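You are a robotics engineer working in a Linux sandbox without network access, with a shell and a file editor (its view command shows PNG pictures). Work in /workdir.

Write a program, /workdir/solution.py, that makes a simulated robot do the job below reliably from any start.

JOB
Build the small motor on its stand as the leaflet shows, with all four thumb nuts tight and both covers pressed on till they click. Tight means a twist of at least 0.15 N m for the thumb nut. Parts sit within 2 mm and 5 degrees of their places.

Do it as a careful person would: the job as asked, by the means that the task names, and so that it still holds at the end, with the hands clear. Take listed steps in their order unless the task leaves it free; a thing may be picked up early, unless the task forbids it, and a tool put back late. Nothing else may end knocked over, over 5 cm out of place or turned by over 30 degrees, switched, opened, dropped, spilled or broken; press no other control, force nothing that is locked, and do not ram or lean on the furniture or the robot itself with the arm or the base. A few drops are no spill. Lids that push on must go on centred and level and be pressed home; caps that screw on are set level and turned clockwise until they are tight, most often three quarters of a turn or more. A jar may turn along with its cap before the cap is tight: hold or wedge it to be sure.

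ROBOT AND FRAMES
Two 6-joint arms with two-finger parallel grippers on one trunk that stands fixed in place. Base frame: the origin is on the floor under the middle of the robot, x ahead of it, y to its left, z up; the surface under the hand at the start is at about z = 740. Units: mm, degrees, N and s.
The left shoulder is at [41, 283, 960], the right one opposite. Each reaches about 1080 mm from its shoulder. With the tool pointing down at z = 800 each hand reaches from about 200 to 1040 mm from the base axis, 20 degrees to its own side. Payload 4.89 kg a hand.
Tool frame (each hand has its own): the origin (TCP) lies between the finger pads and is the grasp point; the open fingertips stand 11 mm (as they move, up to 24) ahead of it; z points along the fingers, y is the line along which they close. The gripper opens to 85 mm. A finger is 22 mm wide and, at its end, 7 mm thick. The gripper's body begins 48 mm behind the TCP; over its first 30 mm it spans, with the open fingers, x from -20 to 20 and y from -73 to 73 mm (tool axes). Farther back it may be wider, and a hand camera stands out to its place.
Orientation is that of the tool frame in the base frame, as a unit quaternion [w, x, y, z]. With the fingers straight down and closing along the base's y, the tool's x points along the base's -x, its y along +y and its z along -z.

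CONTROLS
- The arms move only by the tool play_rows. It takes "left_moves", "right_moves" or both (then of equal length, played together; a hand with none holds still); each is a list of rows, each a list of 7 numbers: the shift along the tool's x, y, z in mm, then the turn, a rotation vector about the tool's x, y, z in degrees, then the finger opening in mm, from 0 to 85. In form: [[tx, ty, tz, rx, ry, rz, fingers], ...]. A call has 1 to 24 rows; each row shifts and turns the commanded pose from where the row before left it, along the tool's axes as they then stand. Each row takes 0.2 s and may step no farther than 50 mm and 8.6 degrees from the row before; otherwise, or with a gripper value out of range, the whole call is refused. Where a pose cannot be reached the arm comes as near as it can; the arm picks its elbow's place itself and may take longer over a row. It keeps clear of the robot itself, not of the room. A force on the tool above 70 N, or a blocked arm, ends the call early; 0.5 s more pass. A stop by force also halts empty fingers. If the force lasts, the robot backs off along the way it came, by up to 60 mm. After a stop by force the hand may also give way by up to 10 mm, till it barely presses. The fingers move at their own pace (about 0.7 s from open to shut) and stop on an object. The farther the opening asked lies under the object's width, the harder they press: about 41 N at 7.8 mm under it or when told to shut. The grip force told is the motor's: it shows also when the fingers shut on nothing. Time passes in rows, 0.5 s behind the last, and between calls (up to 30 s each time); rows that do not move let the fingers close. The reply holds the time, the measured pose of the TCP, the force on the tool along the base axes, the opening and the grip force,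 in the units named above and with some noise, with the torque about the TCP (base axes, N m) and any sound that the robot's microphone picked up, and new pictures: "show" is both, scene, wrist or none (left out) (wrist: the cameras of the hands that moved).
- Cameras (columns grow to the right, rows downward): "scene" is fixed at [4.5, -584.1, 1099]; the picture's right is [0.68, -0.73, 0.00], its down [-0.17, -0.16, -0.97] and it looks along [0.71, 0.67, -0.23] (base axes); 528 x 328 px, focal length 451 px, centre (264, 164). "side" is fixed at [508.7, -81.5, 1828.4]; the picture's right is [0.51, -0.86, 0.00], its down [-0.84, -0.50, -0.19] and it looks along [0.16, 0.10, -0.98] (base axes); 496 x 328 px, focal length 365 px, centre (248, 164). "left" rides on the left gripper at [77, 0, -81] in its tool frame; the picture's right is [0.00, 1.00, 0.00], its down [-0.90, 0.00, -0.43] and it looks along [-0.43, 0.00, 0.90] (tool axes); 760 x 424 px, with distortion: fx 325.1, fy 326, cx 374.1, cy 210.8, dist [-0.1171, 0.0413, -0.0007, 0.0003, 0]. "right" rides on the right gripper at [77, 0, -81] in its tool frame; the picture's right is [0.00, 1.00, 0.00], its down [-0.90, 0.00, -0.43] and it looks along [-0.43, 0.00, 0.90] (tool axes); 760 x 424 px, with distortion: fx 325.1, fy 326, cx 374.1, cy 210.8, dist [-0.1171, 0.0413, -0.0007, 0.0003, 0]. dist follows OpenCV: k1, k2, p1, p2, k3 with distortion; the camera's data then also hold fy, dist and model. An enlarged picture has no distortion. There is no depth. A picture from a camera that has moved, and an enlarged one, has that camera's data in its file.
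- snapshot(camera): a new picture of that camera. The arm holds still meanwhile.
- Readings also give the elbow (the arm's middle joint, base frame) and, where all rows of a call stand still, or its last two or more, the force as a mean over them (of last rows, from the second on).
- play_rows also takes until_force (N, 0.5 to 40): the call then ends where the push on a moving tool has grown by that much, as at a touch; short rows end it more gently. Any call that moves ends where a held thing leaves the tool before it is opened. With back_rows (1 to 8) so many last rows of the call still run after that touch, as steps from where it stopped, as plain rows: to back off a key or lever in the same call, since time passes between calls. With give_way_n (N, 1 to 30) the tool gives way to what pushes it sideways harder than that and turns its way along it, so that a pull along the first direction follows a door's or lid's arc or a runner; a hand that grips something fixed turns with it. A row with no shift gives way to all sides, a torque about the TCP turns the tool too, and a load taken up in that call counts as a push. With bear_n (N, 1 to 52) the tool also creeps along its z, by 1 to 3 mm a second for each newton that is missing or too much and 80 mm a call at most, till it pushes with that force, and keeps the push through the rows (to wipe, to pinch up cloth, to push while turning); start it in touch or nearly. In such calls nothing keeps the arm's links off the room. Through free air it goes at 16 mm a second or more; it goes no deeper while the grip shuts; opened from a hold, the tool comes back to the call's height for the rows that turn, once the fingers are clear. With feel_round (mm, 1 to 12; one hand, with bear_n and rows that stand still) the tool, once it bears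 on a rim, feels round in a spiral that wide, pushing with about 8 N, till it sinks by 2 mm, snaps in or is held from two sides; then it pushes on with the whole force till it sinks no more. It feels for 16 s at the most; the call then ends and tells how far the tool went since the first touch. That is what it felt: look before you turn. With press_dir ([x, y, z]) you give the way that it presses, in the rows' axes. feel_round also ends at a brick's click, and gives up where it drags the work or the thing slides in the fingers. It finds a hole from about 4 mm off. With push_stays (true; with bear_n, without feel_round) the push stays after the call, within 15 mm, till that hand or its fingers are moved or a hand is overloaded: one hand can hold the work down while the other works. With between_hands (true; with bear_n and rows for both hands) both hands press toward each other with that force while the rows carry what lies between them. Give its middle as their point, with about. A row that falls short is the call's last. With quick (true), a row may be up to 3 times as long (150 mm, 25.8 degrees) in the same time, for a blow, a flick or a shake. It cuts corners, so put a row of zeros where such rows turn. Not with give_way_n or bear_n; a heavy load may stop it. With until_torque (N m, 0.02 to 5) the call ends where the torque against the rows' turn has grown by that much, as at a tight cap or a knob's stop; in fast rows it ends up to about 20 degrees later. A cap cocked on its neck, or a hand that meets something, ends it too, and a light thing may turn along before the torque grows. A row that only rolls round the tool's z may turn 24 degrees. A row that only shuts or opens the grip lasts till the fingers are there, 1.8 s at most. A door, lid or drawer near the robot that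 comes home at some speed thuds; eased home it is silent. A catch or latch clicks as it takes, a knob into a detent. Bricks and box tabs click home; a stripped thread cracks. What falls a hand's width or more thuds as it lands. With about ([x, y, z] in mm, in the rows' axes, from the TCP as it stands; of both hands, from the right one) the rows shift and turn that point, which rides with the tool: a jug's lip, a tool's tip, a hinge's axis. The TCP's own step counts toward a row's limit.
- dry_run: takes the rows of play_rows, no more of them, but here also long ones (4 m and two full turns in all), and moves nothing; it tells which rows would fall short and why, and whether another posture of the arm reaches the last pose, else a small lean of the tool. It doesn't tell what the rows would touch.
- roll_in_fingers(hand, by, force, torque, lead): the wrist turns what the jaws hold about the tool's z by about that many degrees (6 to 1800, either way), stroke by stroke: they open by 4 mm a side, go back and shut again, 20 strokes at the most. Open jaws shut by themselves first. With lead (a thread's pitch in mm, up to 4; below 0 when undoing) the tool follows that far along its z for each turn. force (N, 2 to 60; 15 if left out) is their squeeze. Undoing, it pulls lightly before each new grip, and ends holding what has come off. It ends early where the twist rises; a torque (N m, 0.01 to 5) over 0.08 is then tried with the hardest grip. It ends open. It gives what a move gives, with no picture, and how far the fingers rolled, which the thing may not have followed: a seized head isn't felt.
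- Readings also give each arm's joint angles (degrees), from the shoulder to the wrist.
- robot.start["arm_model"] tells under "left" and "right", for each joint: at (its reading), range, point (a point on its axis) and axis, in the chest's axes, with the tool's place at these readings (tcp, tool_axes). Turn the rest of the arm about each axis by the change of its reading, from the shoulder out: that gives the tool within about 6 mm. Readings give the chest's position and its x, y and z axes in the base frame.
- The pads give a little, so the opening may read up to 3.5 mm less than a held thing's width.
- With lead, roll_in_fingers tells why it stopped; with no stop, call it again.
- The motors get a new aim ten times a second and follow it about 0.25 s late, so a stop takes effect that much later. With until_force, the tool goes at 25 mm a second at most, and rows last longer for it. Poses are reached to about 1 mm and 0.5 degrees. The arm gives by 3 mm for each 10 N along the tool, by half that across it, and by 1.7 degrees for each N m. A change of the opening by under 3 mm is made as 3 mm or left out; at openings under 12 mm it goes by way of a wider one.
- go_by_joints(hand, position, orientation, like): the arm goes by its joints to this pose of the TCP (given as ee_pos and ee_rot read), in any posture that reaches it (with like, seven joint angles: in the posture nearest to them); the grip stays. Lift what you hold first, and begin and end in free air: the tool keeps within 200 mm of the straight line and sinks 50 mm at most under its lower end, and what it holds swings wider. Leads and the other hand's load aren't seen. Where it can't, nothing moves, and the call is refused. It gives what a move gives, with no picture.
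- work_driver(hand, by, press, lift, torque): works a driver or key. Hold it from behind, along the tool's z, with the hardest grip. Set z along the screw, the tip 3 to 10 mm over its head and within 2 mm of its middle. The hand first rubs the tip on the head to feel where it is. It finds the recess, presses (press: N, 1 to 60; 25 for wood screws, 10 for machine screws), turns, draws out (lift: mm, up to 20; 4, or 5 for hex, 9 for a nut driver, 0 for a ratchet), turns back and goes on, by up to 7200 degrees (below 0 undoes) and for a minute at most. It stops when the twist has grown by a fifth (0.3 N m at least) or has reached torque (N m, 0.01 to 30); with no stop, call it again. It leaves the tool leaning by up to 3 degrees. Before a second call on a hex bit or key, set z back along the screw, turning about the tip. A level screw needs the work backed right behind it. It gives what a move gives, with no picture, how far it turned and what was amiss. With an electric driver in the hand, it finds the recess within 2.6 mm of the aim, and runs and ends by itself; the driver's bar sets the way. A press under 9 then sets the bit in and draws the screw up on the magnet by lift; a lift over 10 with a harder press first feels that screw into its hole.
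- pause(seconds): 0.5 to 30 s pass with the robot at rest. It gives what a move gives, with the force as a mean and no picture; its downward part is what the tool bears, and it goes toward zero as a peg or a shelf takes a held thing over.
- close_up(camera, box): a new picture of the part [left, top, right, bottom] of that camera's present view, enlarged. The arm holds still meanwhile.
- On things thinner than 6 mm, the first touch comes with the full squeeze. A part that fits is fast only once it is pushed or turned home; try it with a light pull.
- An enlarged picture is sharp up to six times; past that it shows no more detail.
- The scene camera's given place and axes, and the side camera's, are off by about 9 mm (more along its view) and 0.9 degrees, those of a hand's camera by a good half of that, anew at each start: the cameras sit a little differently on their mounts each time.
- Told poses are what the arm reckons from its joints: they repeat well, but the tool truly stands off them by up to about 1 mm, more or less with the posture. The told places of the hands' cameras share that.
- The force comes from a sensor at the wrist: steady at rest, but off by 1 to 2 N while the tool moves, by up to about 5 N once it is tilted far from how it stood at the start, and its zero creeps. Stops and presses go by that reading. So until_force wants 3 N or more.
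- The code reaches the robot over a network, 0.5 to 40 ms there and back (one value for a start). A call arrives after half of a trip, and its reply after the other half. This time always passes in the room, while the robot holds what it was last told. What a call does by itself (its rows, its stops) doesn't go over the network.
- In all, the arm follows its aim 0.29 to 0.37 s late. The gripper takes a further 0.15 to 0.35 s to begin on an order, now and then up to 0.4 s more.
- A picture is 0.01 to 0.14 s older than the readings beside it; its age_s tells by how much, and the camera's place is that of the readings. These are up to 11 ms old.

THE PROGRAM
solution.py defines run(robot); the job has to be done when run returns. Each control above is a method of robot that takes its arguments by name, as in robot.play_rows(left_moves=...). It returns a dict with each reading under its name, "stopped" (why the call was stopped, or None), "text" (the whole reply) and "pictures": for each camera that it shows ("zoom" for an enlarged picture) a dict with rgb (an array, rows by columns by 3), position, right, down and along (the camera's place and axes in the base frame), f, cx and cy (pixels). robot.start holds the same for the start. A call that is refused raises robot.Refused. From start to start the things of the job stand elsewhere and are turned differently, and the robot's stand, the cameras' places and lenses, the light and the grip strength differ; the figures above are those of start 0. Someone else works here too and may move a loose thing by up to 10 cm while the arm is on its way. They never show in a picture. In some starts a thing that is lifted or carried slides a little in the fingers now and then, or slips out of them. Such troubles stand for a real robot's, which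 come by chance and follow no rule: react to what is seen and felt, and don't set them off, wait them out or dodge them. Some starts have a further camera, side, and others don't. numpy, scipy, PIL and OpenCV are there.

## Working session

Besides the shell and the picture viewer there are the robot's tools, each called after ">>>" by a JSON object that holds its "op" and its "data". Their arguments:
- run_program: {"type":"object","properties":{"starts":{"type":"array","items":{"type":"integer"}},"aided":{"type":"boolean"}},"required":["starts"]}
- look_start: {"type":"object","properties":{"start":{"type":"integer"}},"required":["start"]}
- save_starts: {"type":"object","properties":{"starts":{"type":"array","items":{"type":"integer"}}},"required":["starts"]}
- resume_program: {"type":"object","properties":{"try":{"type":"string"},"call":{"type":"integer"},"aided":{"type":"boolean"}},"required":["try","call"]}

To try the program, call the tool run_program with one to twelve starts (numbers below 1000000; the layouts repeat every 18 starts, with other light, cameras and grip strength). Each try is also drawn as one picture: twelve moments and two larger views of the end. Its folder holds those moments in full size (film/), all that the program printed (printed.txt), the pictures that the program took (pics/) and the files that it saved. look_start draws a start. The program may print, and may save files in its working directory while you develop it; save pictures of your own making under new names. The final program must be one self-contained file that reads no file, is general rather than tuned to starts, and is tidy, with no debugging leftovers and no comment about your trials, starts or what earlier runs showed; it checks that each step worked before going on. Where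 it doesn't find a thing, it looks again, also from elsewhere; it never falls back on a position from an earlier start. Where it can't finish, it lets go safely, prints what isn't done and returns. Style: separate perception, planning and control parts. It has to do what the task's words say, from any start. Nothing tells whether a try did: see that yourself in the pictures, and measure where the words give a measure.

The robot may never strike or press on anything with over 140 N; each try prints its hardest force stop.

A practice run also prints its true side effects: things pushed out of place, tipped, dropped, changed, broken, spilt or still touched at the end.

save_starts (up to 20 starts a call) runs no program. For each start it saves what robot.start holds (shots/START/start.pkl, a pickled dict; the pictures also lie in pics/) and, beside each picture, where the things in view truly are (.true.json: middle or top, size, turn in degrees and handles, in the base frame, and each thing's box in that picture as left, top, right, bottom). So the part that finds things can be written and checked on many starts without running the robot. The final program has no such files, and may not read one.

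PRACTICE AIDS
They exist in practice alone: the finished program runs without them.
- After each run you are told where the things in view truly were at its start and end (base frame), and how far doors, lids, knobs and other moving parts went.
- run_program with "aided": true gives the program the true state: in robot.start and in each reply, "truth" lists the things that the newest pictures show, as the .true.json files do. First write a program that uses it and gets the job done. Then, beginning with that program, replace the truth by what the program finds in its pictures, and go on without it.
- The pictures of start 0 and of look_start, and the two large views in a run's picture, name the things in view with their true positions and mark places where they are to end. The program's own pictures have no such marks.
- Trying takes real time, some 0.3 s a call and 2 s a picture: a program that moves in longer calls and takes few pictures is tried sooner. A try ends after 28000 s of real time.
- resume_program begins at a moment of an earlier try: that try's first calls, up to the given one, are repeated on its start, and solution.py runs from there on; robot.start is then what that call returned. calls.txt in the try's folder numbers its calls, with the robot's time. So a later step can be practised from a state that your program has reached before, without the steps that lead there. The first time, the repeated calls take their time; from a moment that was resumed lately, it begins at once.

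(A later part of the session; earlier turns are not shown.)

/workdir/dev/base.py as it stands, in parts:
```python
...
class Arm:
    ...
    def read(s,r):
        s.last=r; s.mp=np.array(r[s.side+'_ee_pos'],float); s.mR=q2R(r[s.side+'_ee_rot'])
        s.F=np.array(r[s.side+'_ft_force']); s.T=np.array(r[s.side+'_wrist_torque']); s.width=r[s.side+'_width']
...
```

>>> {"op": "run_program", "data": {"starts": [30,31,32,33,34,35,36,37,38,39,40,41]}}

```text
start 30: the program ran to its end; ended at 1313 s after 855 calls; force stops 0; side effects: none; picture: runs/029_start30/film.png
truly, at the start (base frame, mm): ball bearing middle [769.0, 322.0, 745.0], turned 76.0 degrees; finned stator middle [1014.0, 491.0, 772.0], turned -93.0 degrees; motor rotor middle [857.0, 339.0, 806.0], turned 130.0 degrees; ball bearing middle [1006.0, 395.0, 745.0], turned 77.0 degrees; rear end shield middle [709.0, -177.0, 751.0], turned 105.0 degrees; spacer sleeve middle [653.0, 133.0, 746.0], turned 27.0 degrees; spacer sleeve middle [958.0, 254.0, 746.0], turned -75.0 degrees; spacer sleeve middle [670.0, 99.0, 746.0], turned 121.0 degrees; spacer sleeve middle [839.0, 109.0, 746.0], turned -88.0 degrees; encoder wheel middle [939.0, 71.0, 747.0], turned -120.0 degrees; run capacitor middle [811.0, 593.0, 753.0], turned 0.0 degrees; terminal block middle [681.0, 324.0, 752.0], turned 35.0 degrees; thumb nut middle [996.0, 144.0, 745.0], turned 171.0 degrees; thumb nut middle [835.0, -67.0, 745.0], turned 67.0 degrees; thumb nut middle [831.0, 51.0, 745.0], turned -100.0 degrees; thumb nut middle [780.0, 82.0, 745.0], turned 152.0 degrees
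truly, at the end (base frame, mm): ball bearing middle [850.0, 200.0, 789.0], turned 20.0 degrees; finned stator middle [850.0, 200.0, 816.0], turned -93.0 degrees; motor rotor middle [850.0, 200.0, 820.0], turned 130.0 degrees; ball bearing middle [850.0, 200.0, 854.0], turned 76.0 degrees; rear end shield middle [850.0, 200.0, 856.0], turned 90.0 degrees; spacer sleeve middle [885.0, 235.0, 862.0], turned 87.0 degrees; spacer sleeve middle [885.0, 165.0, 862.0], turned -45.0 degrees; spacer sleeve middle [815.0, 235.0, 862.0], turned 137.0 degrees; encoder wheel middle [850.0, 200.0, 876.0], turned -120.0 degrees; run capacitor middle [778.0, 211.0, 794.0], turned -90.0 degrees; terminal block middle [778.0, 186.0, 793.0], turned 90.0 degrees; thumb nut middle [815.0, 235.0, 873.0], turned 137.0 degrees; thumb nut middle [885.0, 164.0, 873.0], turned 78.0 degrees; thumb nut middle [885.0, 234.0, 873.0], turned -111.0 degrees; thumb nut middle [815.0, 165.0, 873.0], turned -133.0 degrees; encoder cover middle [850.0, 200.0, 874.0], turned -7.0 degrees
built

start 31: the program ran to its end; ended at 1441 s after 858 calls; force stops 0; side effects: none; picture: runs/029_start31/film.png
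truly, at the start (base frame, mm): ball bearing middle [629.0, 282.0, 745.0], turned -156.0 degrees; finned stator middle [662.0, 456.0, 772.0], turned 118.0 degrees; motor rotor middle [734.0, 252.0, 806.0], turned -63.0 degrees; ball bearing middle [898.0, 149.0, 745.0], turned 76.0 degrees; rear end shield middle [814.0, -79.0, 751.0], turned 176.0 degrees; spacer sleeve middle [591.0, -207.0, 746.0], turned 129.0 degrees; spacer sleeve middle [777.0, -157.0, 746.0], turned 75.0 degrees; spacer sleeve middle [557.0, -5.0, 746.0], turned -83.0 degrees; spacer sleeve middle [893.0, -93.0, 746.0], turned 105.0 degrees; encoder wheel middle [543.0, -202.0, 747.0], turned 178.0 degrees; run capacitor middle [575.0, -48.0, 753.0], turned -56.0 degrees; terminal block middle [631.0, 336.0, 752.0], turned 5.0 degrees; thumb nut middle [922.0, 26.0, 745.0], turned -128.0 degrees; thumb nut middle [725.0, -166.0, 745.0], turned -133.0 degrees; thumb nut middle [599.0, 230.0, 745.0], turned 132.0 degrees; thumb nut middle [914.0, -198.0, 745.0], turned 39.0 degrees
truly, at the end (base frame, mm): ball bearing middle [750.0, 100.0, 789.0], turned -172.0 degrees; finned stator middle [750.0, 100.0, 816.0], turned 117.0 degrees; motor rotor middle [750.0, 100.0, 820.0], turned -61.0 degrees; ball bearing middle [750.0, 100.0, 854.0], turned 90.0 degrees; rear end shield middle [750.0, 100.0, 856.0], turned 179.0 degrees; spacer sleeve middle [715.0, 65.0, 862.0], turned 74.0 degrees; spacer sleeve middle [785.0, 135.0, 862.0], turned -85.0 degrees; spacer sleeve middle [785.0, 65.0, 862.0], turned 104.0 degrees; encoder wheel middle [750.0, 100.0, 876.0], turned 178.0 degrees; run capacitor middle [678.0, 112.0, 794.0], turned 91.0 degrees; terminal block middle [678.0, 86.0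, 793.0], turned 90.0 degrees; thumb nut middle [715.0, 135.0, 873.0], turned -143.0 degrees; thumb nut middle [715.0, 65.0, 873.0], turned -127.0 degrees; thumb nut middle [785.0, 135.0, 873.0], turned 119.0 degrees; thumb nut middle [785.0, 65.0, 873.0], turned 2.0 degrees; encoder cover middle [750.0, 100.0, 874.0], turned -91.0 degrees
built

start 32: the program ran to its end; ended at 1326 s after 866 calls; force stops 0; side effects: none; picture: runs/029_start32/film.png
truly, at the start (base frame, mm): ball bearing middle [541.0, 432.0, 745.0], turned 6.0 degrees; finned stator middle [876.0, 237.0, 772.0], turned 97.0 degrees; motor rotor middle [710.0, 245.0, 806.0], turned -162.0 degrees; ball bearing middle [558.0, 255.0, 745.0], turned 177.0 degrees; rear end shield middle [833.0, -73.0, 751.0], turned 38.0 degrees; spacer sleeve middle [714.0, -295.0, 746.0], turned -126.0 degrees; spacer sleeve middle [677.0, -228.0, 746.0], turned 158.0 degrees; spacer sleeve middle [535.0, -39.0, 746.0], turned 18.0 degrees; spacer sleeve middle [726.0, 50.0, 746.0], turned -79.0 degrees; encoder wheel middle [864.0, 143.0, 747.0], turned 161.0 degrees; run capacitor middle [626.0, 504.0, 753.0], turned -81.0 degrees; terminal block middle [743.0, 396.0, 752.0], turned -135.0 degrees; thumb nut middle [622.0, 285.0, 745.0], turned 31.0 degrees; thumb nut middle [649.0, -172.0, 745.0], turned 123.0 degrees; thumb nut middle [655.0, -47.0, 745.0], turned -41.0 degrees; thumb nut middle [700.0, -54.0, 745.0], turned -152.0 degrees
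truly, at the end (base frame, mm): ball bearing middle [750.0, 150.0, 789.0], turned 5.0 degrees; finned stator middle [750.0, 150.0, 816.0], turned 96.0 degrees; motor rotor middle [750.0, 150.0, 820.0], turned -163.0 degrees; ball bearing middle [750.0, 150.0, 854.0], turned 177.0 degrees; rear end shield middle [750.0, 150.0, 856.0], turned 0.0 degrees; spacer sleeve middle [714.0, 116.0, 862.0], turned -127.0 degrees; spacer sleeve middle [785.0, 115.0, 862.0], turned 158.0 degrees; spacer sleeve middle [785.0, 185.0, 862.0], turned 17.0 degrees; spacer sleeve middle [716.0, 185.0, 862.0], turned 145.0 degrees; encoder wheel middle [750.0, 150.0, 876.0], turned 101.0 degrees; run capacitor middle [678.0, 162.0, 794.0], turned -90.0 degrees; terminal block middle [677.0, 136.0, 793.0], turned -91.0 degrees; thumb nut middle [785.0, 185.0, 873.0], turned 24.0 degrees; thumb nut middle [785.0, 115.0, 873.0], turned 86.0 degrees; thumb nut middle [715.0, 185.0, 873.0], turned -47.0 degrees; thumb nut middle [715.0, 115.0, 873.0], turned -154.0 degrees
built

start 33: the program ran to its end; ended at 1676 s after 952 calls; force stops 0; side effects: none; picture: runs/029_start33/film.png
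truly, at the start (base frame, mm): ball bearing middle [973.0, 56.0, 745.0], turned 12.0 degrees; finned stator middle [840.0, 407.0, 772.0], turned -179.0 degrees; motor rotor middle [773.0, 114.0, 806.0], turned 167.0 degrees; ball bearing middle [703.0, 114.0, 745.0], turned -19.0 degrees; rear end shield middle [730.0, -230.0, 751.0], turned 158.0 degrees; spacer sleeve middle [649.0, 97.0, 746.0], turned -29.0 degrees; spacer sleeve middle [895.0, -302.0, 746.0], turned -169.0 degrees; spacer sleeve middle [697.0, -38.0, 746.0], turned 123.0 degrees; spacer sleeve middle [951.0, -234.0, 746.0], turned 131.0 degrees; encoder wheel middle [731.0, -326.0, 747.0], turned -146.0 degrees; run capacitor middle [732.0, 178.0, 753.0], turned 128.0 degrees; terminal block middle [801.0, 289.0, 752.0], turned -60.0 degrees; thumb nut middle [890.0, -172.0, 745.0], turned 66.0 degrees; thumb nut middle [815.0, -484.0, 745.0], turned 70.0 degrees; thumb nut middle [994.0, -187.0, 745.0], turned -156.0 degrees; thumb nut middle [903.0, -380.0, 745.0], turned 2.0 degrees
truly, at the end (base frame, mm): ball bearing middle [850.0, 0.0, 854.0], turned 12.0 degrees; finned stator middle [850.0, 0.0, 816.0], turned 180.0 degrees; motor rotor middle [850.0, 0.0, 820.0], turned 152.0 degrees; ball bearing middle [850.0, 0.0, 789.0], turned -23.0 degrees; rear end shield middle [850.0, 0.0, 856.0], turned 179.0 degrees; spacer sleeve middle [885.0, 35.0, 862.0], turned -30.0 degrees; spacer sleeve middle [815.0, -34.0, 862.0], turned -172.0 degrees; spacer sleeve middle [885.0, -35.0, 862.0], turned 133.0 degrees; encoder wheel middle [850.0, 0.0, 876.0], turned -147.0 degrees; run capacitor middle [778.0, 12.0, 794.0], turned -90.0 degrees; terminal block middle [778.0, -14.0, 793.0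], turned -91.0 degrees; thumb nut middle [885.0, -35.0, 873.0], turned 42.0 degrees; thumb nut middle [885.0, 35.0, 873.0], turned 41.0 degrees; thumb nut middle [815.0, 35.0, 873.0], turned 168.0 degrees; thumb nut middle [815.0, -35.0, 873.0], turned 3.0 degrees; encoder cover middle [850.0, 0.0, 874.0], turned 44.0 degrees
built

start 34: the program ran to its end; ended at 1651 s after 914 calls; force stops 0; side effects: none; picture: runs/029_start34/film.png
truly, at the start (base frame, mm): ball bearing middle [1029.0, 237.0, 745.0], turned 148.0 degrees; finned stator middle [627.0, 81.0, 772.0], turned 53.0 degrees; motor rotor middle [850.0, 311.0, 806.0], turned -47.0 degrees; ball bearing middle [714.0, 215.0, 745.0], turned -115.0 degrees; rear end shield middle [822.0, -235.0, 751.0], turned -81.0 degrees; spacer sleeve middle [976.0, -14.0, 746.0], turned 152.0 degrees; spacer sleeve middle [898.0, 135.0, 746.0], turned 166.0 degrees; spacer sleeve middle [905.0, -168.0, 746.0], turned -5.0 degrees; encoder wheel middle [676.0, -344.0, 747.0], turned -149.0 degrees; run capacitor middle [682.0, 333.0, 753.0], turned -4.0 degrees; terminal block middle [778.0, 203.0, 752.0], turned 52.0 degrees; thumb nut middle [774.0, -153.0, 745.0], turned -119.0 degrees; thumb nut middle [956.0, -219.0, 745.0], turned -92.0 degrees; thumb nut middle [729.0, -335.0, 745.0], turned 84.0 degrees; thumb nut middle [739.0, -215.0, 745.0], turned 23.0 degrees; encoder cover middle [1020.0, -328.0, 758.0], turned 115.0 degrees
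truly, at the end (base frame, mm): ball bearing middle [850.0, 50.0, 854.0], turned 135.0 degrees; finned stator middle [850.0, 50.0, 816.0], turned 53.0 degrees; motor rotor middle [850.0, 50.0, 820.0], turned -47.0 degrees; ball bearing middle [850.0, 50.0, 789.0], turned -113.0 degrees; rear end shield middle [850.0, 50.0, 856.0], turned -90.0 degrees; spacer sleeve middle [884.0, 85.0, 862.0], turned -3.0 degrees; spacer sleeve middle [815.0, 86.0, 862.0], turned 90.0 degrees; spacer sleeve middle [885.0, 15.0, 862.0], turned -137.0 degrees; spacer sleeve middle [815.0, 16.0, 862.0], turned -3.0 degrees; encoder wheel middle [850.0, 50.0, 876.0], turned -152.0 degrees; run capacitor middle [777.0, 62.0, 794.0], turned 90.0 degrees; terminal block middle [777.0, 36.0, 793.0], turned 90.0 degrees; thumb nut middle [885.0, 85.0, 873.0], turned -149.0 degrees; thumb nut middle [815.0, 85.0, 873.0], turned -109.0 degrees; thumb nut middle [815.0, 15.0, 873.0], turned 88.0 degrees; thumb nut middle [885.0, 15.0, 873.0], turned 25.0 degrees
built

start 35: the program ran to its end; ended at 1725 s after 1140 calls; force stops 0; side effects: none; picture: runs/029_start35/film.png
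truly, at the start (base frame, mm): ball bearing middle [703.0, 551.0, 745.0], turned 120.0 degrees; finned stator middle [921.0, 559.0, 772.0], turned -65.0 degrees; motor rotor middle [977.0, 233.0, 806.0], turned 67.0 degrees; ball bearing middle [758.0, 569.0, 745.0], turned 178.0 degrees; rear end shield middle [872.0, 38.0, 751.0], turned -178.0 degrees; spacer sleeve middle [648.0, 273.0, 746.0], turned -169.0 degrees; spacer sleeve middle [755.0, -161.0, 746.0], turned 2.0 degrees; spacer sleeve middle [746.0, -63.0, 746.0], turned 75.0 degrees; spacer sleeve middle [872.0, -73.0, 746.0], turned 154.0 degrees; encoder wheel middle [648.0, -159.0, 747.0], turned 136.0 degrees; run capacitor middle [668.0, 391.0, 753.0], turned 65.0 degrees; terminal block middle [775.0, 329.0, 752.0], turned 142.0 degrees; thumb nut middle [718.0, 85.0, 745.0], turned 170.0 degrees; thumb nut middle [675.0, 4.0, 745.0], turned 157.0 degrees; thumb nut middle [958.0, 104.0, 745.0], turned -86.0 degrees; thumb nut middle [868.0, -116.0, 745.0], turned 180.0 degrees
truly, at the end (base frame, mm): ball bearing middle [850.0, 200.0, 789.0], turned 116.0 degrees; finned stator middle [850.0, 200.0, 816.0], turned -65.0 degrees; motor rotor middle [850.0, 200.0, 820.0], turned 67.0 degrees; ball bearing middle [850.0, 200.0, 854.0], turned 178.0 degrees; rear end shield middle [851.0, 200.0, 856.0], turned -180.0 degrees; spacer sleeve middle [885.0, 235.0, 862.0], turned -170.0 degrees; spacer sleeve middle [886.0, 165.0, 862.0], turned 1.0 degrees; spacer sleeve middle [816.0, 235.0, 862.0], turned 171.0 degrees; encoder wheel middle [850.0, 200.0, 876.0], turned 137.0 degrees; run capacitor middle [779.0, 211.0, 794.0], turned 90.0 degrees; terminal block middle [779.0, 186.0,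 793.0], turned 90.0 degrees; thumb nut middle [885.0, 235.0, 873.0], turned 112.0 degrees; thumb nut middle [815.0, 165.0, 873.0], turned 110.0 degrees; thumb nut middle [885.0, 165.0, 873.0], turned -109.0 degrees; thumb nut middle [815.0, 235.0, 873.0], turned 159.0 degrees; encoder cover middle [851.0, 200.0, 874.0], turned -166.0 degrees
built

start 36: the program ran to its end; ended at 1376 s after 811 calls; force stops 0; side effects: none; picture: runs/029_start36/film.png
truly, at the start (base frame, mm): ball bearing middle [567.0, -41.0, 745.0], turned 26.0 degrees; finned stator middle [737.0, 394.0, 772.0], turned -17.0 degrees; motor rotor middle [570.0, 223.0, 806.0], turned -127.0 degrees; ball bearing middle [582.0, 116.0, 745.0], turned -163.0 degrees; rear end shield middle [839.0, -100.0, 751.0], turned -90.0 degrees; spacer sleeve middle [808.0, -314.0, 746.0], turned 121.0 degrees; spacer sleeve middle [862.0, 113.0, 746.0], turned -128.0 degrees; spacer sleeve middle [885.0, 56.0, 746.0], turned 59.0 degrees; spacer sleeve middle [533.0, 57.0, 746.0], turned 161.0 degrees; encoder wheel middle [682.0, -260.0, 747.0], turned -139.0 degrees; run capacitor middle [727.0, 309.0, 753.0], turned -89.0 degrees; terminal block middle [700.0, 269.0, 752.0], turned -19.0 degrees; thumb nut middle [644.0, -133.0, 745.0], turned 153.0 degrees; thumb nut middle [644.0, -86.0, 745.0], turned 78.0 degrees; thumb nut middle [630.0, -176.0, 745.0], turned -109.0 degrees; thumb nut middle [731.0, -155.0, 745.0], turned -176.0 degrees
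truly, at the end (base frame, mm): ball bearing middle [750.0, 100.0, 789.0], turned 23.0 degrees; finned stator middle [750.0, 100.0, 816.0], turned -17.0 degrees; motor rotor middle [750.0, 100.0, 820.0], turned -127.0 degrees; ball bearing middle [750.0, 100.0, 854.0], turned -163.0 degrees; rear end shield middle [750.0, 100.0, 856.0], turned -90.0 degrees; spacer sleeve middle [715.0, 65.0, 862.0], turned 121.0 degrees; spacer sleeve middle [785.0, 65.0, 862.0], turned -86.0 degrees; spacer sleeve middle [715.0, 135.0, 862.0], turned 0.0 degrees; spacer sleeve middle [785.0, 135.0, 862.0], turned 162.0 degrees; encoder wheel middle [750.0, 100.0, 876.0], turned -139.0 degrees; run capacitor middle [678.0, 111.0, 794.0], turned 90.0 degrees; terminal block middle [678.0, 86.0, 793.0], turned -90.0 degrees; thumb nut middle [715.0, 135.0, 873.0], turned 120.0 degrees; thumb nut middle [785.0, 65.0, 873.0], turned -35.0 degrees; thumb nut middle [715.0, 65.0, 873.0], turned -169.0 degrees; thumb nut middle [785.0, 135.0, 873.0], turned 170.0 degrees
built

start 37: the program ran to its end; ended at 1412 s after 854 calls; force stops 0; side effects: none; picture: runs/029_start37/film.png
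truly, at the start (base frame, mm): ball bearing middle [731.0, -44.0, 745.0], turned -51.0 degrees; finned stator middle [901.0, 454.0, 772.0], turned -106.0 degrees; motor rotor middle [772.0, 476.0, 806.0], turned -133.0 degrees; ball bearing middle [725.0, 296.0, 745.0], turned 51.0 degrees; rear end shield middle [809.0, -190.0, 751.0], turned -88.0 degrees; spacer sleeve middle [886.0, -39.0, 746.0], turned 146.0 degrees; spacer sleeve middle [557.0, -211.0, 746.0], turned 170.0 degrees; spacer sleeve middle [630.0, -205.0, 746.0], turned 152.0 degrees; spacer sleeve middle [606.0, -103.0, 746.0], turned 160.0 degrees; encoder wheel middle [636.0, -260.0, 747.0], turned 109.0 degrees; run capacitor middle [612.0, 3.0, 753.0], turned 74.0 degrees; terminal block middle [586.0, 113.0, 752.0], turned -165.0 degrees; thumb nut middle [891.0, 225.0, 745.0], turned 84.0 degrees; thumb nut middle [788.0, -85.0, 745.0], turned -164.0 degrees; thumb nut middle [730.0, 220.0, 745.0], turned -50.0 degrees; thumb nut middle [668.0, -57.0, 745.0], turned -84.0 degrees
truly, at the end (base frame, mm): ball bearing middle [750.0, 100.0, 854.0], turned -51.0 degrees; finned stator middle [750.0, 100.0, 816.0], turned -107.0 degrees; motor rotor middle [750.0, 100.0, 820.0], turned -134.0 degrees; ball bearing middle [750.0, 100.0, 789.0], turned 49.0 degrees; rear end shield middle [750.0, 100.0, 856.0], turned -90.0 degrees; spacer sleeve middle [715.0, 136.0, 862.0], turned 115.0 degrees; spacer sleeve middle [785.0, 65.0, 862.0], turned -149.0 degrees; spacer sleeve middle [785.0, 135.0, 862.0], turned 159.0 degrees; encoder wheel middle [750.0, 100.0, 876.0], turned 108.0 degrees; run capacitor middle [678.0, 112.0, 794.0], turned 90.0 degrees; terminal block middle [678.0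, 86.0, 793.0], turned -90.0 degrees; thumb nut middle [785.0, 65.0, 873.0], turned 52.0 degrees; thumb nut middle [715.0, 65.0, 873.0], turned -160.0 degrees; thumb nut middle [715.0, 135.0, 873.0], turned -26.0 degrees; thumb nut middle [785.0, 135.0, 873.0], turned -100.0 degrees; encoder cover middle [750.0, 100.0, 874.0], turned 135.0 degrees
built

start 38: the program ran to its end; ended at 1389 s after 812 calls; force stops 0; side effects: none; picture: runs/029_start38/film.png
truly, at the start (base frame, mm): ball bearing middle [819.0, 266.0, 745.0], turned -38.0 degrees; finned stator middle [838.0, 522.0, 772.0], turned -169.0 degrees; motor rotor middle [603.0, 514.0, 806.0], turned 69.0 degrees; ball bearing middle [546.0, 109.0, 745.0], turned 123.0 degrees; rear end shield middle [616.0, -150.0, 751.0], turned -117.0 degrees; spacer sleeve middle [646.0, 266.0, 746.0], turned 138.0 degrees; spacer sleeve middle [624.0, -354.0, 746.0], turned 73.0 degrees; spacer sleeve middle [728.0, -276.0, 746.0], turned -150.0 degrees; spacer sleeve middle [924.0, -53.0, 746.0], turned 132.0 degrees; encoder wheel middle [572.0, 36.0, 747.0], turned 94.0 degrees; run capacitor middle [878.0, 391.0, 753.0], turned 130.0 degrees; terminal block middle [686.0, 314.0, 752.0], turned 20.0 degrees; thumb nut middle [866.0, 125.0, 745.0], turned -173.0 degrees; thumb nut middle [752.0, -39.0, 745.0], turned -84.0 degrees; thumb nut middle [793.0, 33.0, 745.0], turned 53.0 degrees; thumb nut middle [662.0, 33.0, 745.0], turned -105.0 degrees
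truly, at the end (base frame, mm): ball bearing middle [750.0, 149.0, 854.0], turned 36.0 degrees; finned stator middle [750.0, 150.0, 816.0], turned -169.0 degrees; motor rotor middle [750.0, 150.0, 820.0], turned 69.0 degrees; ball bearing middle [750.0, 150.0, 789.0], turned 124.0 degrees; rear end shield middle [750.0, 150.0, 856.0], turned -90.0 degrees; spacer sleeve middle [785.0, 185.0, 862.0], turned -147.0 degrees; spacer sleeve middle [785.0, 115.0, 862.0], turned -150.0 degrees; spacer sleeve middle [715.0, 185.0, 862.0], turned 88.0 degrees; encoder wheel middle [750.0, 149.0, 876.0], turned 93.0 degrees; run capacitor middle [678.0, 161.0, 794.0], turned -91.0 degrees; terminal block middle [678.0, 135.0, 793.0], turned 90.0 degrees; thumb nut middle [785.0, 114.0, 873.0], turned 110.0 degrees; thumb nut middle [785.0, 184.0, 873.0], turned -90.0 degrees; thumb nut middle [715.0, 185.0, 873.0], turned -38.0 degrees; thumb nut middle [715.0, 115.0, 873.0], turned -177.0 degrees; encoder cover middle [750.0, 150.0, 874.0], turned -88.0 degrees
built

start 39: the program ran to its end; ended at 344 s after 189 calls; force stops 0; side effects: wm capacitor on the floor; picture: runs/029_start39/film.png
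truly, at the start (base frame, mm): ball bearing middle [851.0, 176.0, 745.0], turned -174.0 degrees; finned stator middle [713.0, 445.0, 772.0], turned -70.0 degrees; motor rotor middle [630.0, 157.0, 806.0], turned -119.0 degrees; ball bearing middle [567.0, 67.0, 745.0], turned 165.0 degrees; rear end shield middle [810.0, -204.0, 751.0], turned -23.0 degrees; spacer sleeve middle [732.0, -117.0, 746.0], turned 101.0 degrees; spacer sleeve middle [598.0, -40.0, 746.0], turned -38.0 degrees; spacer sleeve middle [681.0, 157.0, 746.0], turned -95.0 degrees; spacer sleeve middle [577.0, -221.0, 746.0], turned 154.0 degrees; encoder wheel middle [777.0, -79.0, 747.0], turned 147.0 degrees; run capacitor middle [582.0, -96.0, 753.0], turned -137.0 degrees; terminal block middle [595.0, 383.0, 752.0], turned 130.0 degrees; thumb nut middle [716.0, 199.0, 745.0], turned -74.0 degrees; thumb nut middle [736.0, -380.0, 745.0], turned 125.0 degrees; thumb nut middle [692.0, -117.0, 745.0], turned -50.0 degrees; thumb nut middle [735.0, -296.0, 745.0], turned -61.0 degrees
truly, at the end (base frame, mm): ball bearing middle [851.0, 176.0, 745.0], turned -174.0 degrees; finned stator middle [713.0, 445.0, 772.0], turned -70.0 degrees; motor rotor middle [630.0, 157.0, 806.0], turned -119.0 degrees; ball bearing middle [567.0, 67.0, 745.0], turned 165.0 degrees; rear end shield middle [810.0, -204.0, 751.0], turned -23.0 degrees; spacer sleeve middle [732.0, -117.0, 746.0], turned 101.0 degrees; spacer sleeve middle [586.0, 0.0, 746.0], turned 5.0 degrees; spacer sleeve middle [681.0, 157.0, 746.0], turned -95.0 degrees; spacer sleeve middle [577.0, -221.0, 746.0], turned 154.0 degrees; encoder wheel middle [777.0, -79.0, 747.0], turned 147.0 degrees; run capacitor middle [560.0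, -246.0, 13.0], turned 10.0 degrees; terminal block middle [678.0, 35.0, 793.0], turned 90.0 degrees; thumb nut middle [716.0, 199.0, 745.0], turned -74.0 degrees; thumb nut middle [736.0, -380.0, 745.0], turned 125.0 degrees; thumb nut middle [692.0, -117.0, 745.0], turned -50.0 degrees; thumb nut middle [735.0, -296.0, 745.0], turned -61.0 degrees
STUCK fit the capacitor the capacitor isn't to be found

start 40: the program ran to its end; ended at 1514 s after 865 calls; force stops 0; side effects: none; picture: runs/029_start40/film.png
truly, at the start (base frame, mm): ball bearing middle [968.0, 35.0, 745.0], turned 96.0 degrees; finned stator middle [885.0, 382.0, 772.0], turned 32.0 degrees; motor rotor middle [764.0, 395.0, 806.0], turned 180.0 degrees; ball bearing middle [967.0, 250.0, 745.0], turned 27.0 degrees; rear end shield middle [912.0, -148.0, 751.0], turned 22.0 degrees; spacer sleeve middle [736.0, -385.0, 746.0], turned -54.0 degrees; spacer sleeve middle [630.0, -294.0, 746.0], turned -35.0 degrees; spacer sleeve middle [816.0, -375.0, 746.0], turned -122.0 degrees; spacer sleeve middle [665.0, -151.0, 746.0], turned -9.0 degrees; encoder wheel middle [917.0, -345.0, 747.0], turned -151.0 degrees; run capacitor middle [785.0, 194.0, 753.0], turned 138.0 degrees; terminal block middle [652.0, 115.0, 752.0], turned -108.0 degrees; thumb nut middle [683.0, 21.0, 745.0], turned 2.0 degrees; thumb nut middle [809.0, -230.0, 745.0], turned -13.0 degrees; thumb nut middle [885.0, -238.0, 745.0], turned -9.0 degrees; thumb nut middle [711.0, -108.0, 745.0], turned 72.0 degrees
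truly, at the end (base frame, mm): ball bearing middle [850.0, 0.0, 854.0], turned 157.0 degrees; finned stator middle [850.0, 0.0, 816.0], turned 17.0 degrees; motor rotor middle [850.0, 0.0, 820.0], turned 165.0 degrees; ball bearing middle [849.0, 0.0, 789.0], turned -1.0 degrees; rear end shield middle [850.0, 0.0, 856.0], turned 0.0 degrees; spacer sleeve middle [885.0, -35.0, 862.0], turned -53.0 degrees; spacer sleeve middle [815.0, 35.0, 862.0], turned -123.0 degrees; spacer sleeve middle [884.0, 35.0, 862.0], turned -9.0 degrees; encoder wheel middle [849.0, 0.0, 876.0], turned -151.0 degrees; run capacitor middle [778.0, 12.0, 794.0], turned -90.0 degrees; terminal block middle [777.0, -14.0, 793.0], turned -90.0 degrees; thumb nut middle [885.0, 35.0, 873.0], turned -23.0 degrees; thumb nut middle [815.0, -35.0, 873.0], turned -16.0 degrees; thumb nut middle [885.0, -35.0, 873.0], turned -26.0 degrees; thumb nut middle [815.0, 35.0, 873.0], turned -5.0 degrees; encoder cover middle [850.0, 0.0, 874.0], turned -131.0 degrees
built

start 41: the program ran to its end; ended at 1484 s after 911 calls; force stops 0; side effects: none; picture: runs/029_start41/film.png
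truly, at the start (base frame, mm): ball bearing middle [779.0, 327.0, 745.0], turned 71.0 degrees; finned stator middle [853.0, 475.0, 772.0], turned -99.0 degrees; motor rotor middle [688.0, 282.0, 806.0], turned 162.0 degrees; ball bearing middle [626.0, 221.0, 745.0], turned -20.0 degrees; rear end shield middle [883.0, -153.0, 751.0], turned 84.0 degrees; spacer sleeve middle [936.0, 32.0, 746.0], turned -161.0 degrees; spacer sleeve middle [833.0, 188.0, 746.0], turned -52.0 degrees; spacer sleeve middle [833.0, -16.0, 746.0], turned 13.0 degrees; spacer sleeve middle [691.0, -198.0, 746.0], turned -78.0 degrees; encoder wheel middle [619.0, -293.0, 747.0], turned 15.0 degrees; run capacitor middle [744.0, 269.0, 753.0], turned -108.0 degrees; terminal block middle [629.0, 51.0, 752.0], turned -160.0 degrees; thumb nut middle [647.0, -86.0, 745.0], turned -25.0 degrees; thumb nut middle [720.0, -274.0, 745.0], turned 158.0 degrees; thumb nut middle [720.0, -112.0, 745.0], turned 44.0 degrees; thumb nut middle [703.0, -45.0, 745.0], turned 108.0 degrees
truly, at the end (base frame, mm): ball bearing middle [800.0, 100.0, 854.0], turned 68.0 degrees; finned stator middle [800.0, 100.0, 816.0], turned -99.0 degrees; motor rotor middle [800.0, 100.0, 820.0], turned 162.0 degrees; ball bearing middle [800.0, 100.0, 789.0], turned -22.0 degrees; rear end shield middle [800.0, 100.0, 856.0], turned 89.0 degrees; spacer sleeve middle [835.0, 65.0, 862.0], turned 152.0 degrees; spacer sleeve middle [766.0, 136.0, 862.0], turned 39.0 degrees; spacer sleeve middle [765.0, 66.0, 862.0], turned -33.0 degrees; spacer sleeve middle [835.0, 135.0, 862.0], turned -80.0 degrees; run capacitor middle [728.0, 112.0, 794.0], turned -91.0 degrees; terminal block middle [728.0, 86.0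, 793.0], turned -90.0 degrees; thumb nut middle [835.0, 65.0, 873.0], turned -36.0 degrees; thumb nut middle [765.0, 135.0, 873.0], turned 143.0 degrees; thumb nut middle [765.0, 65.0, 873.0], turned 44.0 degrees; thumb nut middle [835.0, 135.0, 873.0], turned 102.0 degrees; encoder cover middle [800.0, 100.0, 874.0], turned -18.0 degrees
built
```

```bash
cd /workdir; du -sh runs/029*/pics | tail -1; rm -rf runs/029*/pics; du -sh .; for r in runs/029*; do echo "== $r $(grep END $r/log.txt | tail -1) snaps $(grep -c 'heard:.*\(snap\|click\)' $r/replies.txt) check $(grep -c 'done check' $r/log.txt)"; grep -h 'TROUBLE\|REJECT\|STUCK' $r/log.txt | cut -c1-140; grep -h 'heard:' $r/replies.txt | sort | uniq -c | tr '\n' ';'; echo; done
```

```text
95M	runs/029_start41/pics
1.1G	.
== runs/029_start30 [855] END real 5673.42 cpu 246.72 snaps 2 check 0
[89] TROUBLE terminal box lid it isn't where it was at [686.49 452.97 796.03] 
      2     heard: snap;
== runs/029_start31 [858] END real 5775.80 cpu 294.64 snaps 2 check 0
[761] TROUBLE encoder cover it slipped out of the fingers at [671.21 -20.67 938.92] 
      2     heard: snap;      1     heard: thud;
== runs/029_start32 [866] END real 5814.39 cpu 243.19 snaps 2 check 4
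      2     heard: snap;
== runs/029_start33 [952] END real 7558.44 cpu 280.70 snaps 2 check 4
[252] TROUBLE rear end shield it slipped out of the fingers at [ 729.54 -230.23  870.57] 
      2     heard: snap;
== runs/029_start34 [914] END real 7442.49 cpu 275.36 snaps 2 check 0
[509] TROUBLE thumb nut it isn't where it was at [ 738.15 -216.18  780.38] 
[737] TROUBLE thumb nut it doesn't get tight at [881.56  15.13 927.29] 
[836] TROUBLE encoder wheel it slipped out of the fingers at [ 675.47 -344.62  883.77] 
      2     heard: snap;
== runs/029_start35 [1140] END real 7022.80 cpu 364.82 snaps 2 check 4
[131] TROUBLE terminal box lid it didn't click at [825.19 201.69 927.95] 
[156] TROUBLE terminal box lid it didn't click at [824.96 201.19 927.65] 
[181] TROUBLE terminal box lid it didn't click at [824.77 201.48 927.8 ] 
[206] TROUBLE terminal box lid it didn't click at [824.47 202.53 928.45] 
[231] TROUBLE terminal box lid it didn't click at [823.93 202.13 927.73] 
[256] TROUBLE terminal box lid it didn't click at [824.39 201.82 927.48] 
[281] TROUBLE terminal box lid it didn't click at [824.04 201.39 927.71] 
[306] TROUBLE terminal box lid it didn't click at [825.52 201.12 928.45] 
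      2     heard: snap;
== runs/029_start36 [811] END real 6020.45 cpu 251.49 snaps 2 check 4
      2     heard: snap;
== runs/029_start37 [854] END real 6091.90 cpu 266.54 snaps 2 check 4
[36] TROUBLE terminal block it isn't where it was at [585.43 111.05 793.73] 
      2     heard: snap;
== runs/029_start38 [812] END real 5651.36 cpu 313.86 snaps 2 check 0
      2     heard: snap;
== runs/029_start39 [189] END real 981.53 cpu 99.80 snaps 0 check 0
[70] TROUBLE capacitor it slipped out of the fingers at [611.29 -45.15 937.58] 
[97] TROUBLE capacitor it slipped out of the fingers at [592.67 -67.22 926.81] 
[188] STUCK fit the capacitor the capacitor isn't to be found
      2     heard: thud;      1     heard: thud, thud;
== runs/029_start40 [865] END real 7138.14 cpu 232.52 snaps 2 check 0
      2     heard: snap;
== runs/029_start41 [911] END real 6231.63 cpu 281.06 snaps 2 check 4
      2     heard: snap;
```

```bash
cd /workdir; cat > dev/nuts.py <<'E'
import sys,re,glob,numpy as np
for r in sorted(glob.glob(sys.argv[1])):
    L=open(r+'/log.txt').read().splitlines(); out=[]; cur=None
    for l in L:
        if ' stroke ' in l: cur=dict(sw=0,on=[],free=0,first=None)
        elif '   swing' in l and cur is not None:
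            cur['sw']+=1; cur['free']=float(l.split()[-2]); cur['on']=[]
        elif '   on ' in l and cur is not None: cur['on'].append(float(re.findall(r'\[([^\]]*)\]',l)[-1].split()[2])-cur['free'])
        elif ' gap ' in l and cur is not None:
            out.append(f"{cur['sw']}s{len(cur['on'])}o:{cur['on'][-1] if cur['on'] else 0:.2f}g{l.split()[-1]}")
    print(r[-7:]); 
    for k in range(0,len(out),4): print('   ',' '.join(out[k:k+4]))
E
python dev/nuts.py 'runs/029*'; grep -A60 'done fit the thumb nut' runs/029_start32/log.txt | tail -62 | cut -c1-150 | head -5; awk '/done tighten/{n++} n>=7' runs/029_start32/log.txt | cut -c1-150 | head -40
```

```text
start30
    6s0o:0.00g0.08 6s0o:0.00g0.14 6s0o:0.00g0.14 6s0o:0.00g0.08
    2s5o:0.11g-0.46 2s5o:0.11g-0.46 1s1o:0.13g-0.30 1s1o:0.13g-0.30
    2s3o:0.13g-0.43 2s3o:0.13g-0.43 2s1o:0.12g-0.38 2s1o:0.12g-0.38
    1s2o:0.29g-0.43 1s2o:0.29g-0.43 1s7o:0.25g-0.39 1s7o:0.25g-0.39
    1s4o:0.24g-0.40 1s4o:0.24g-0.40 1s3o:0.27g-0.41 1s3o:0.27g-0.41
start31
    6s0o:0.00g0.19 6s0o:0.00g0.21 6s0o:0.00g0.21 6s0o:0.00g0.21
    2s3o:0.11g-0.41 2s3o:0.11g-0.41 1s1o:0.11g-0.29 1s1o:0.11g-0.29
    2s3o:0.16g-0.35 2s3o:0.16g-0.35 2s2o:0.13g-0.37 2s2o:0.13g-0.37
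    1s1o:0.30g-0.45 1s1o:0.30g-0.45 1s4o:0.24g-0.36 1s4o:0.24g-0.36
    1s3o:0.25g-0.36 1s3o:0.25g-0.36 1s4o:0.26g-0.41 1s4o:0.26g-0.41
start32
    6s0o:0.00g0.20 6s0o:0.00g0.19 6s0o:0.00g0.19 6s0o:0.00g0.17
    2s1o:0.11g-0.41 2s1o:0.11g-0.41 1s1o:0.11g-0.28 1s1o:0.11g-0.28
    2s1o:0.14g-0.36 2s1o:0.14g-0.36 2s1o:0.13g-0.37 2s1o:0.13g-0.37
    1s3o:0.28g-0.41 1s3o:0.28g-0.41 1s6o:0.26g-0.36 1s6o:0.26g-0.36
    1s3o:0.24g-0.39 1s3o:0.24g-0.39 1s4o:0.25g-0.38 1s4o:0.25g-0.38
    1s1o:0.28g-0.39 1s1o:0.28g-0.39 1s1o:0.23g-0.39 1s1o:0.23g-0.39
    1s1o:0.25g-0.38 1s1o:0.25g-0.38 1s1o:0.25g-0.39 1s1o:0.25g-0.39
start33
    14s0o:0.00g0.18 6s0o:0.00g0.17 14s0o:0.00g0.26 6s0o:0.00g0.17
    3s1o:0.11g-0.48 3s1o:0.11g-0.48 1s2o:0.12g-0.38 1s2o:0.12g-0.38
    2s1o:0.14g-0.44 2s1o:0.14g-0.44 2s2o:0.14g-0.34 2s2o:0.14g-0.34
    1s2o:0.28g-0.49 1s2o:0.28g-0.49 1s5o:0.24g-0.34 1s5o:0.24g-0.34
    1s7o:0.25g-0.32 1s7o:0.25g-0.32 2s2o:0.24g-0.37 2s2o:0.24g-0.37
    1s1o:0.18g-0.48 1s1o:0.18g-0.48 1s1o:0.20g-0.36 1s1o:0.20g-0.36
    1s1o:0.21g-0.32 1s1o:0.21g-0.32 1s7o:0.22g-0.37 1s7o:0.22g-0.37
start34
    6s0o:0.00g0.18 6s0o:0.00g0.08 10s1o:0.11g1.45 6s0o:0.00g0.16
    2s2o:0.12g-0.48 2s2o:0.12g-0.48 1s3o:0.11g-0.36 1s3o:0.11g-0.36
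    6s0o:0.00g-0.18 6s0o:0.00g-0.18 1s1o:0.12g-0.30 1s1o:0.12g-0.30
    2s1o:0.11g-0.41 2s1o:0.11g-0.41 1s1o:0.35g-0.44 1s1o:0.35g-0.44
    1s5o:0.25g-0.46 1s5o:0.25g-0.46 1s5o:0.27g-0.30 1s5o:0.27g-0.30
    1s2o:0.25g-0.43 1s2o:0.25g-0.43
start35
    6s0o:0.00g0.18 6s0o:0.00g0.16 6s0o:0.00g0.27 6s0o:0.00g0.19
    2s4o:0.11g-0.41 2s4o:0.11g-0.41 1s2o:0.11g-0.27 1s2o:0.11g-0.27
    2s1o:0.13g-0.34 2s1o:0.13g-0.34 2s1o:0.17g-0.38 2s1o:0.17g-0.38
    1s1o:0.24g-0.37 1s1o:0.24g-0.37 1s8o:0.25g-0.34 1s8o:0.25g-0.34
    1s7o:0.27g-0.37 1s7o:0.27g-0.37 1s6o:0.25g-0.37 1s6o:0.25g-0.37
    1s1o:0.23g-0.34 1s1o:0.23g-0.34 1s1o:0.23g-0.36 1s1o:0.23g-0.36
    1s1o:0.21g-0.33 1s1o:0.21g-0.33 1s1o:0.26g-0.38 1s1o:0.26g-0.38
start36
    6s0o:0.00g0.21 6s0o:0.00g0.14 6s0o:0.00g0.19 6s0o:0.00g0.16
    2s1o:0.14g-0.41 2s1o:0.14g-0.41 1s2o:0.12g-0.27 1s2o:0.12g-0.27
    2s1o:0.20g-0.32 2s1o:0.20g-0.32 2s1o:0.19g-0.34 2s1o:0.19g-0.34
    1s2o:0.27g-0.33 1s2o:0.27g-0.33 1s6o:0.26g-0.34 1s6o:0.26g-0.34
    2s1o:0.31g-0.34 2s1o:0.31g-0.34 1s2o:0.24g-0.34 1s2o:0.24g-0.34
    1s1o:0.24g-0.33 1s1o:0.24g-0.33 1s1o:0.25g-0.37 1s1o:0.25g-0.37
    1s1o:0.25g-0.30 1s1o:0.25g-0.30 1s1o:0.26g-0.34 1s1o:0.26g-0.34
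start37
    6s0o:0.00g0.09 6s0o:0.00g0.23 6s0o:0.00g0.12 6s0o:0.00g0.07
    2s1o:0.16g-0.48 2s1o:0.16g-0.48 1s4o:0.11g-0.32 1s4o:0.11g-0.32
    2s1o:0.11g-0.48 2s1o:0.11g-0.48 2s1o:0.20g-0.48 2s1o:0.20g-0.48
    1s1o:0.24g-0.52 1s1o:0.24g-0.52 1s4o:0.25g-0.39 1s4o:0.25g-0.39
    2s1o:0.24g-0.46 2s1o:0.24g-0.46 1s5o:0.26g-0.47 1s5o:0.26g-0.47
    1s1o:0.24g-0.48 1s1o:0.24g-0.48 1s1o:0.23g-0.50 1s1o:0.23g-0.50
    1s1o:0.24g-0.48 1s1o:0.24g-0.48 1s1o:0.30g-0.50 1s1o:0.30g-0.50
start38
    6s0o:0.00g0.12 6s0o:0.00g0.15 6s0o:0.00g0.19 6s0o:0.00g0.15
    2s1o:0.12g-0.45 2s1o:0.12g-0.45 1s1o:0.11g-0.34 1s1o:0.11g-0.34
    2s1o:0.12g-0.37 2s1o:0.12g-0.37 2s1o:0.12g-0.39 2s1o:0.12g-0.39
    1s1o:0.27g-0.42 1s1o:0.27g-0.42 1s4o:0.24g-0.38 1s4o:0.24g-0.38
    1s3o:0.24g-0.38 1s3o:0.24g-0.38 1s3o:0.25g-0.41 1s3o:0.25g-0.41
start39
start40
    14s0o:0.00g0.16 6s0o:0.00g0.21 13s0o:0.00g0.23 6s0o:0.00g0.12
    3s3o:0.11g-0.51 3s3o:0.11g-0.51 1s2o:0.11g-0.29 1s2o:0.11g-0.29
    2s1o:0.18g-0.28 2s1o:0.18g-0.28 2s4o:0.11g-0.34 2s4o:0.11g-0.34
    1s2o:0.25g-0.51 1s2o:0.25g-0.51 1s7o:0.24g-0.39 1s7o:0.24g-0.39
    1s1o:0.26g-0.32 1s1o:0.26g-0.32 1s4o:0.25g-0.40 1s4o:0.25g-0.40
start41
    6s0o:0.00g0.21 6s0o:0.00g0.17 6s0o:0.00g0.21 6s0o:0.00g0.12
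    2s1o:0.11g-0.43 2s1o:0.11g-0.43 1s3o:0.11g-0.26 1s3o:0.11g-0.26
    2s1o:0.15g-0.39 2s1o:0.15g-0.39 1s1o:0.11g-0.24 1s1o:0.11g-0.24
    1s7o:0.24g-0.44 1s7o:0.24g-0.44 1s7o:0.26g-0.36 1s7o:0.26g-0.36
    2s2o:0.25g-0.50 2s2o:0.25g-0.50 1s4o:0.25g-0.43 1s4o:0.25g-0.43
    1s1o:0.25g-0.44 1s1o:0.25g-0.44 1s4o:0.21g-0.47 1s4o:0.21g-0.47
    1s1o:0.23g-0.47 1s1o:0.23g-0.47 1s1o:0.24g-0.39 1s1o:0.24g-0.39
[606]  nut 0.52 0.93 [-0.26  0.12  0.  ] 1.00 gap 0.17
[607] CHECKPOINT done fit the thumb nut real 4129.96 cpu 201.20
[607]  stroke left 0.00 154.24 -169.76
[609]  motor [-0.56  0.32 -0.64  0.    0.   -0.21] 0.72 538
[614]    swing 235.00 yaw -80.59 None [ 0.   0.6 -0.1] [-0.12 -0.06  0.03] 0.01 21.60
[715] CHECKPOINT done tighten the thumb nuts real 5078.20 cpu 213.55
[715]  stroke left 0.00 153.43 -170.57
[717]  motor [-0.59  0.14 -0.    0.    0.   -0.22] 0.75 490
[728]    swing 94.00 yaw 148.79 stopped in row [ 0.6  1.9 -1.1] [-0.27  0.06 -0.11] 0.00 21.20
[729]    on [ 0.1  0.2 -0.9] [-0.07 -0.06  0.2 ]
[730]    on [ 0.3  0.5 -1.2] [-0.09  0.05  0.15]
[731]    on [-0.7  0.4  0.4] [-0.09 -0.04  0.23]
[732]    on [-0.9  1.3 -0.6] [-0.25 -0.15  0.25]
[734]  nut -0.12 0.91 [-0.15  0.15  0.  ] 1.00 gap -0.38
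[734]  gap -0.38
[735] CHECKPOINT done tighten the thumb nuts real 5178.58 cpu 215.36
[735]  stroke left 0.00 154.24 -169.76
[737]  motor [-0.5   0.34 -0.44  0.    0.   -0.28] 0.74 541
[743]    swing 70.50 yaw 145.45 stopped in row [ 0.5  1.3 -0.5] [-0.04 -0.02 -0.2 ] 0.00 21.20
[744]    on [-0.1  0.4 -0.8] [-0.06 -0.09  0.28]
[746]  nut -0.07 0.89 [-0.21  0.14  0.  ] 1.00 gap -0.39
[746]  gap -0.39
[747] CHECKPOINT done check real 5238.85 cpu 217.07
[747]  stroke left 0.00 147.79 -176.21
[749]  motor [-0.4   0.41 -0.58  0.    0.   -0.23] 0.73 608
[761]    swing 70.50 yaw 146.90 stopped in row [ 0.   0.2 -0.5] [-0.1   0.01 -0.21] -0.02 21.20
[762]    on [-1.2  0.3 -1.5] [-0.09 -0.18  0.21]
[764]  nut 0.06 0.92 [-0.3  0.2  0. ] 1.00 gap -0.39
[764]  gap -0.39
[765] CHECKPOINT done check real 5306.45 cpu 218.47
[765]  stroke left 0.00 149.07 -174.93
[767]  motor [-0.33  0.22 -0.6   0.    0.   -0.05] 0.82 433
[779]    swing 70.50 yaw 146.90 stopped in row [-0.4  0.3 -1.2] [-0.08 -0.06 -0.23] 0.00 21.20
[780]    on [-0.8  0.2 -1.3] [-0.07 -0.1   0.25]
[782]  nut 0.56 0.88 [-0.62  0.43  0.  ] 1.00 gap -0.38
[782]  gap -0.38
[783] CHECKPOINT done check real 5378.86 cpu 220.39
[783]  stroke left 0.00 153.43 -170.57
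[785]  motor [-0.25  0.06 -0.38  0.    0.   -0.27] 0.74 490
[797]    swing 70.50 yaw 133.84 stopped in row [-0.4  0.  -1.7] [-0.03 -0.14 -0.22] 0.02 21.20
[798]    on [-0.3  0.4 -1.1] [-0.11 -0.11  0.27]
[800]  nut 0.53 0.89 [-0.46  0.58  0.  ] 1.00 gap -0.39
[800]  gap -0.39
[801] CHECKPOINT done check real 5466.20 cpu 222.31
[801] CHECKPOINT move encoder wheel real 5466.20 cpu 222.31
```

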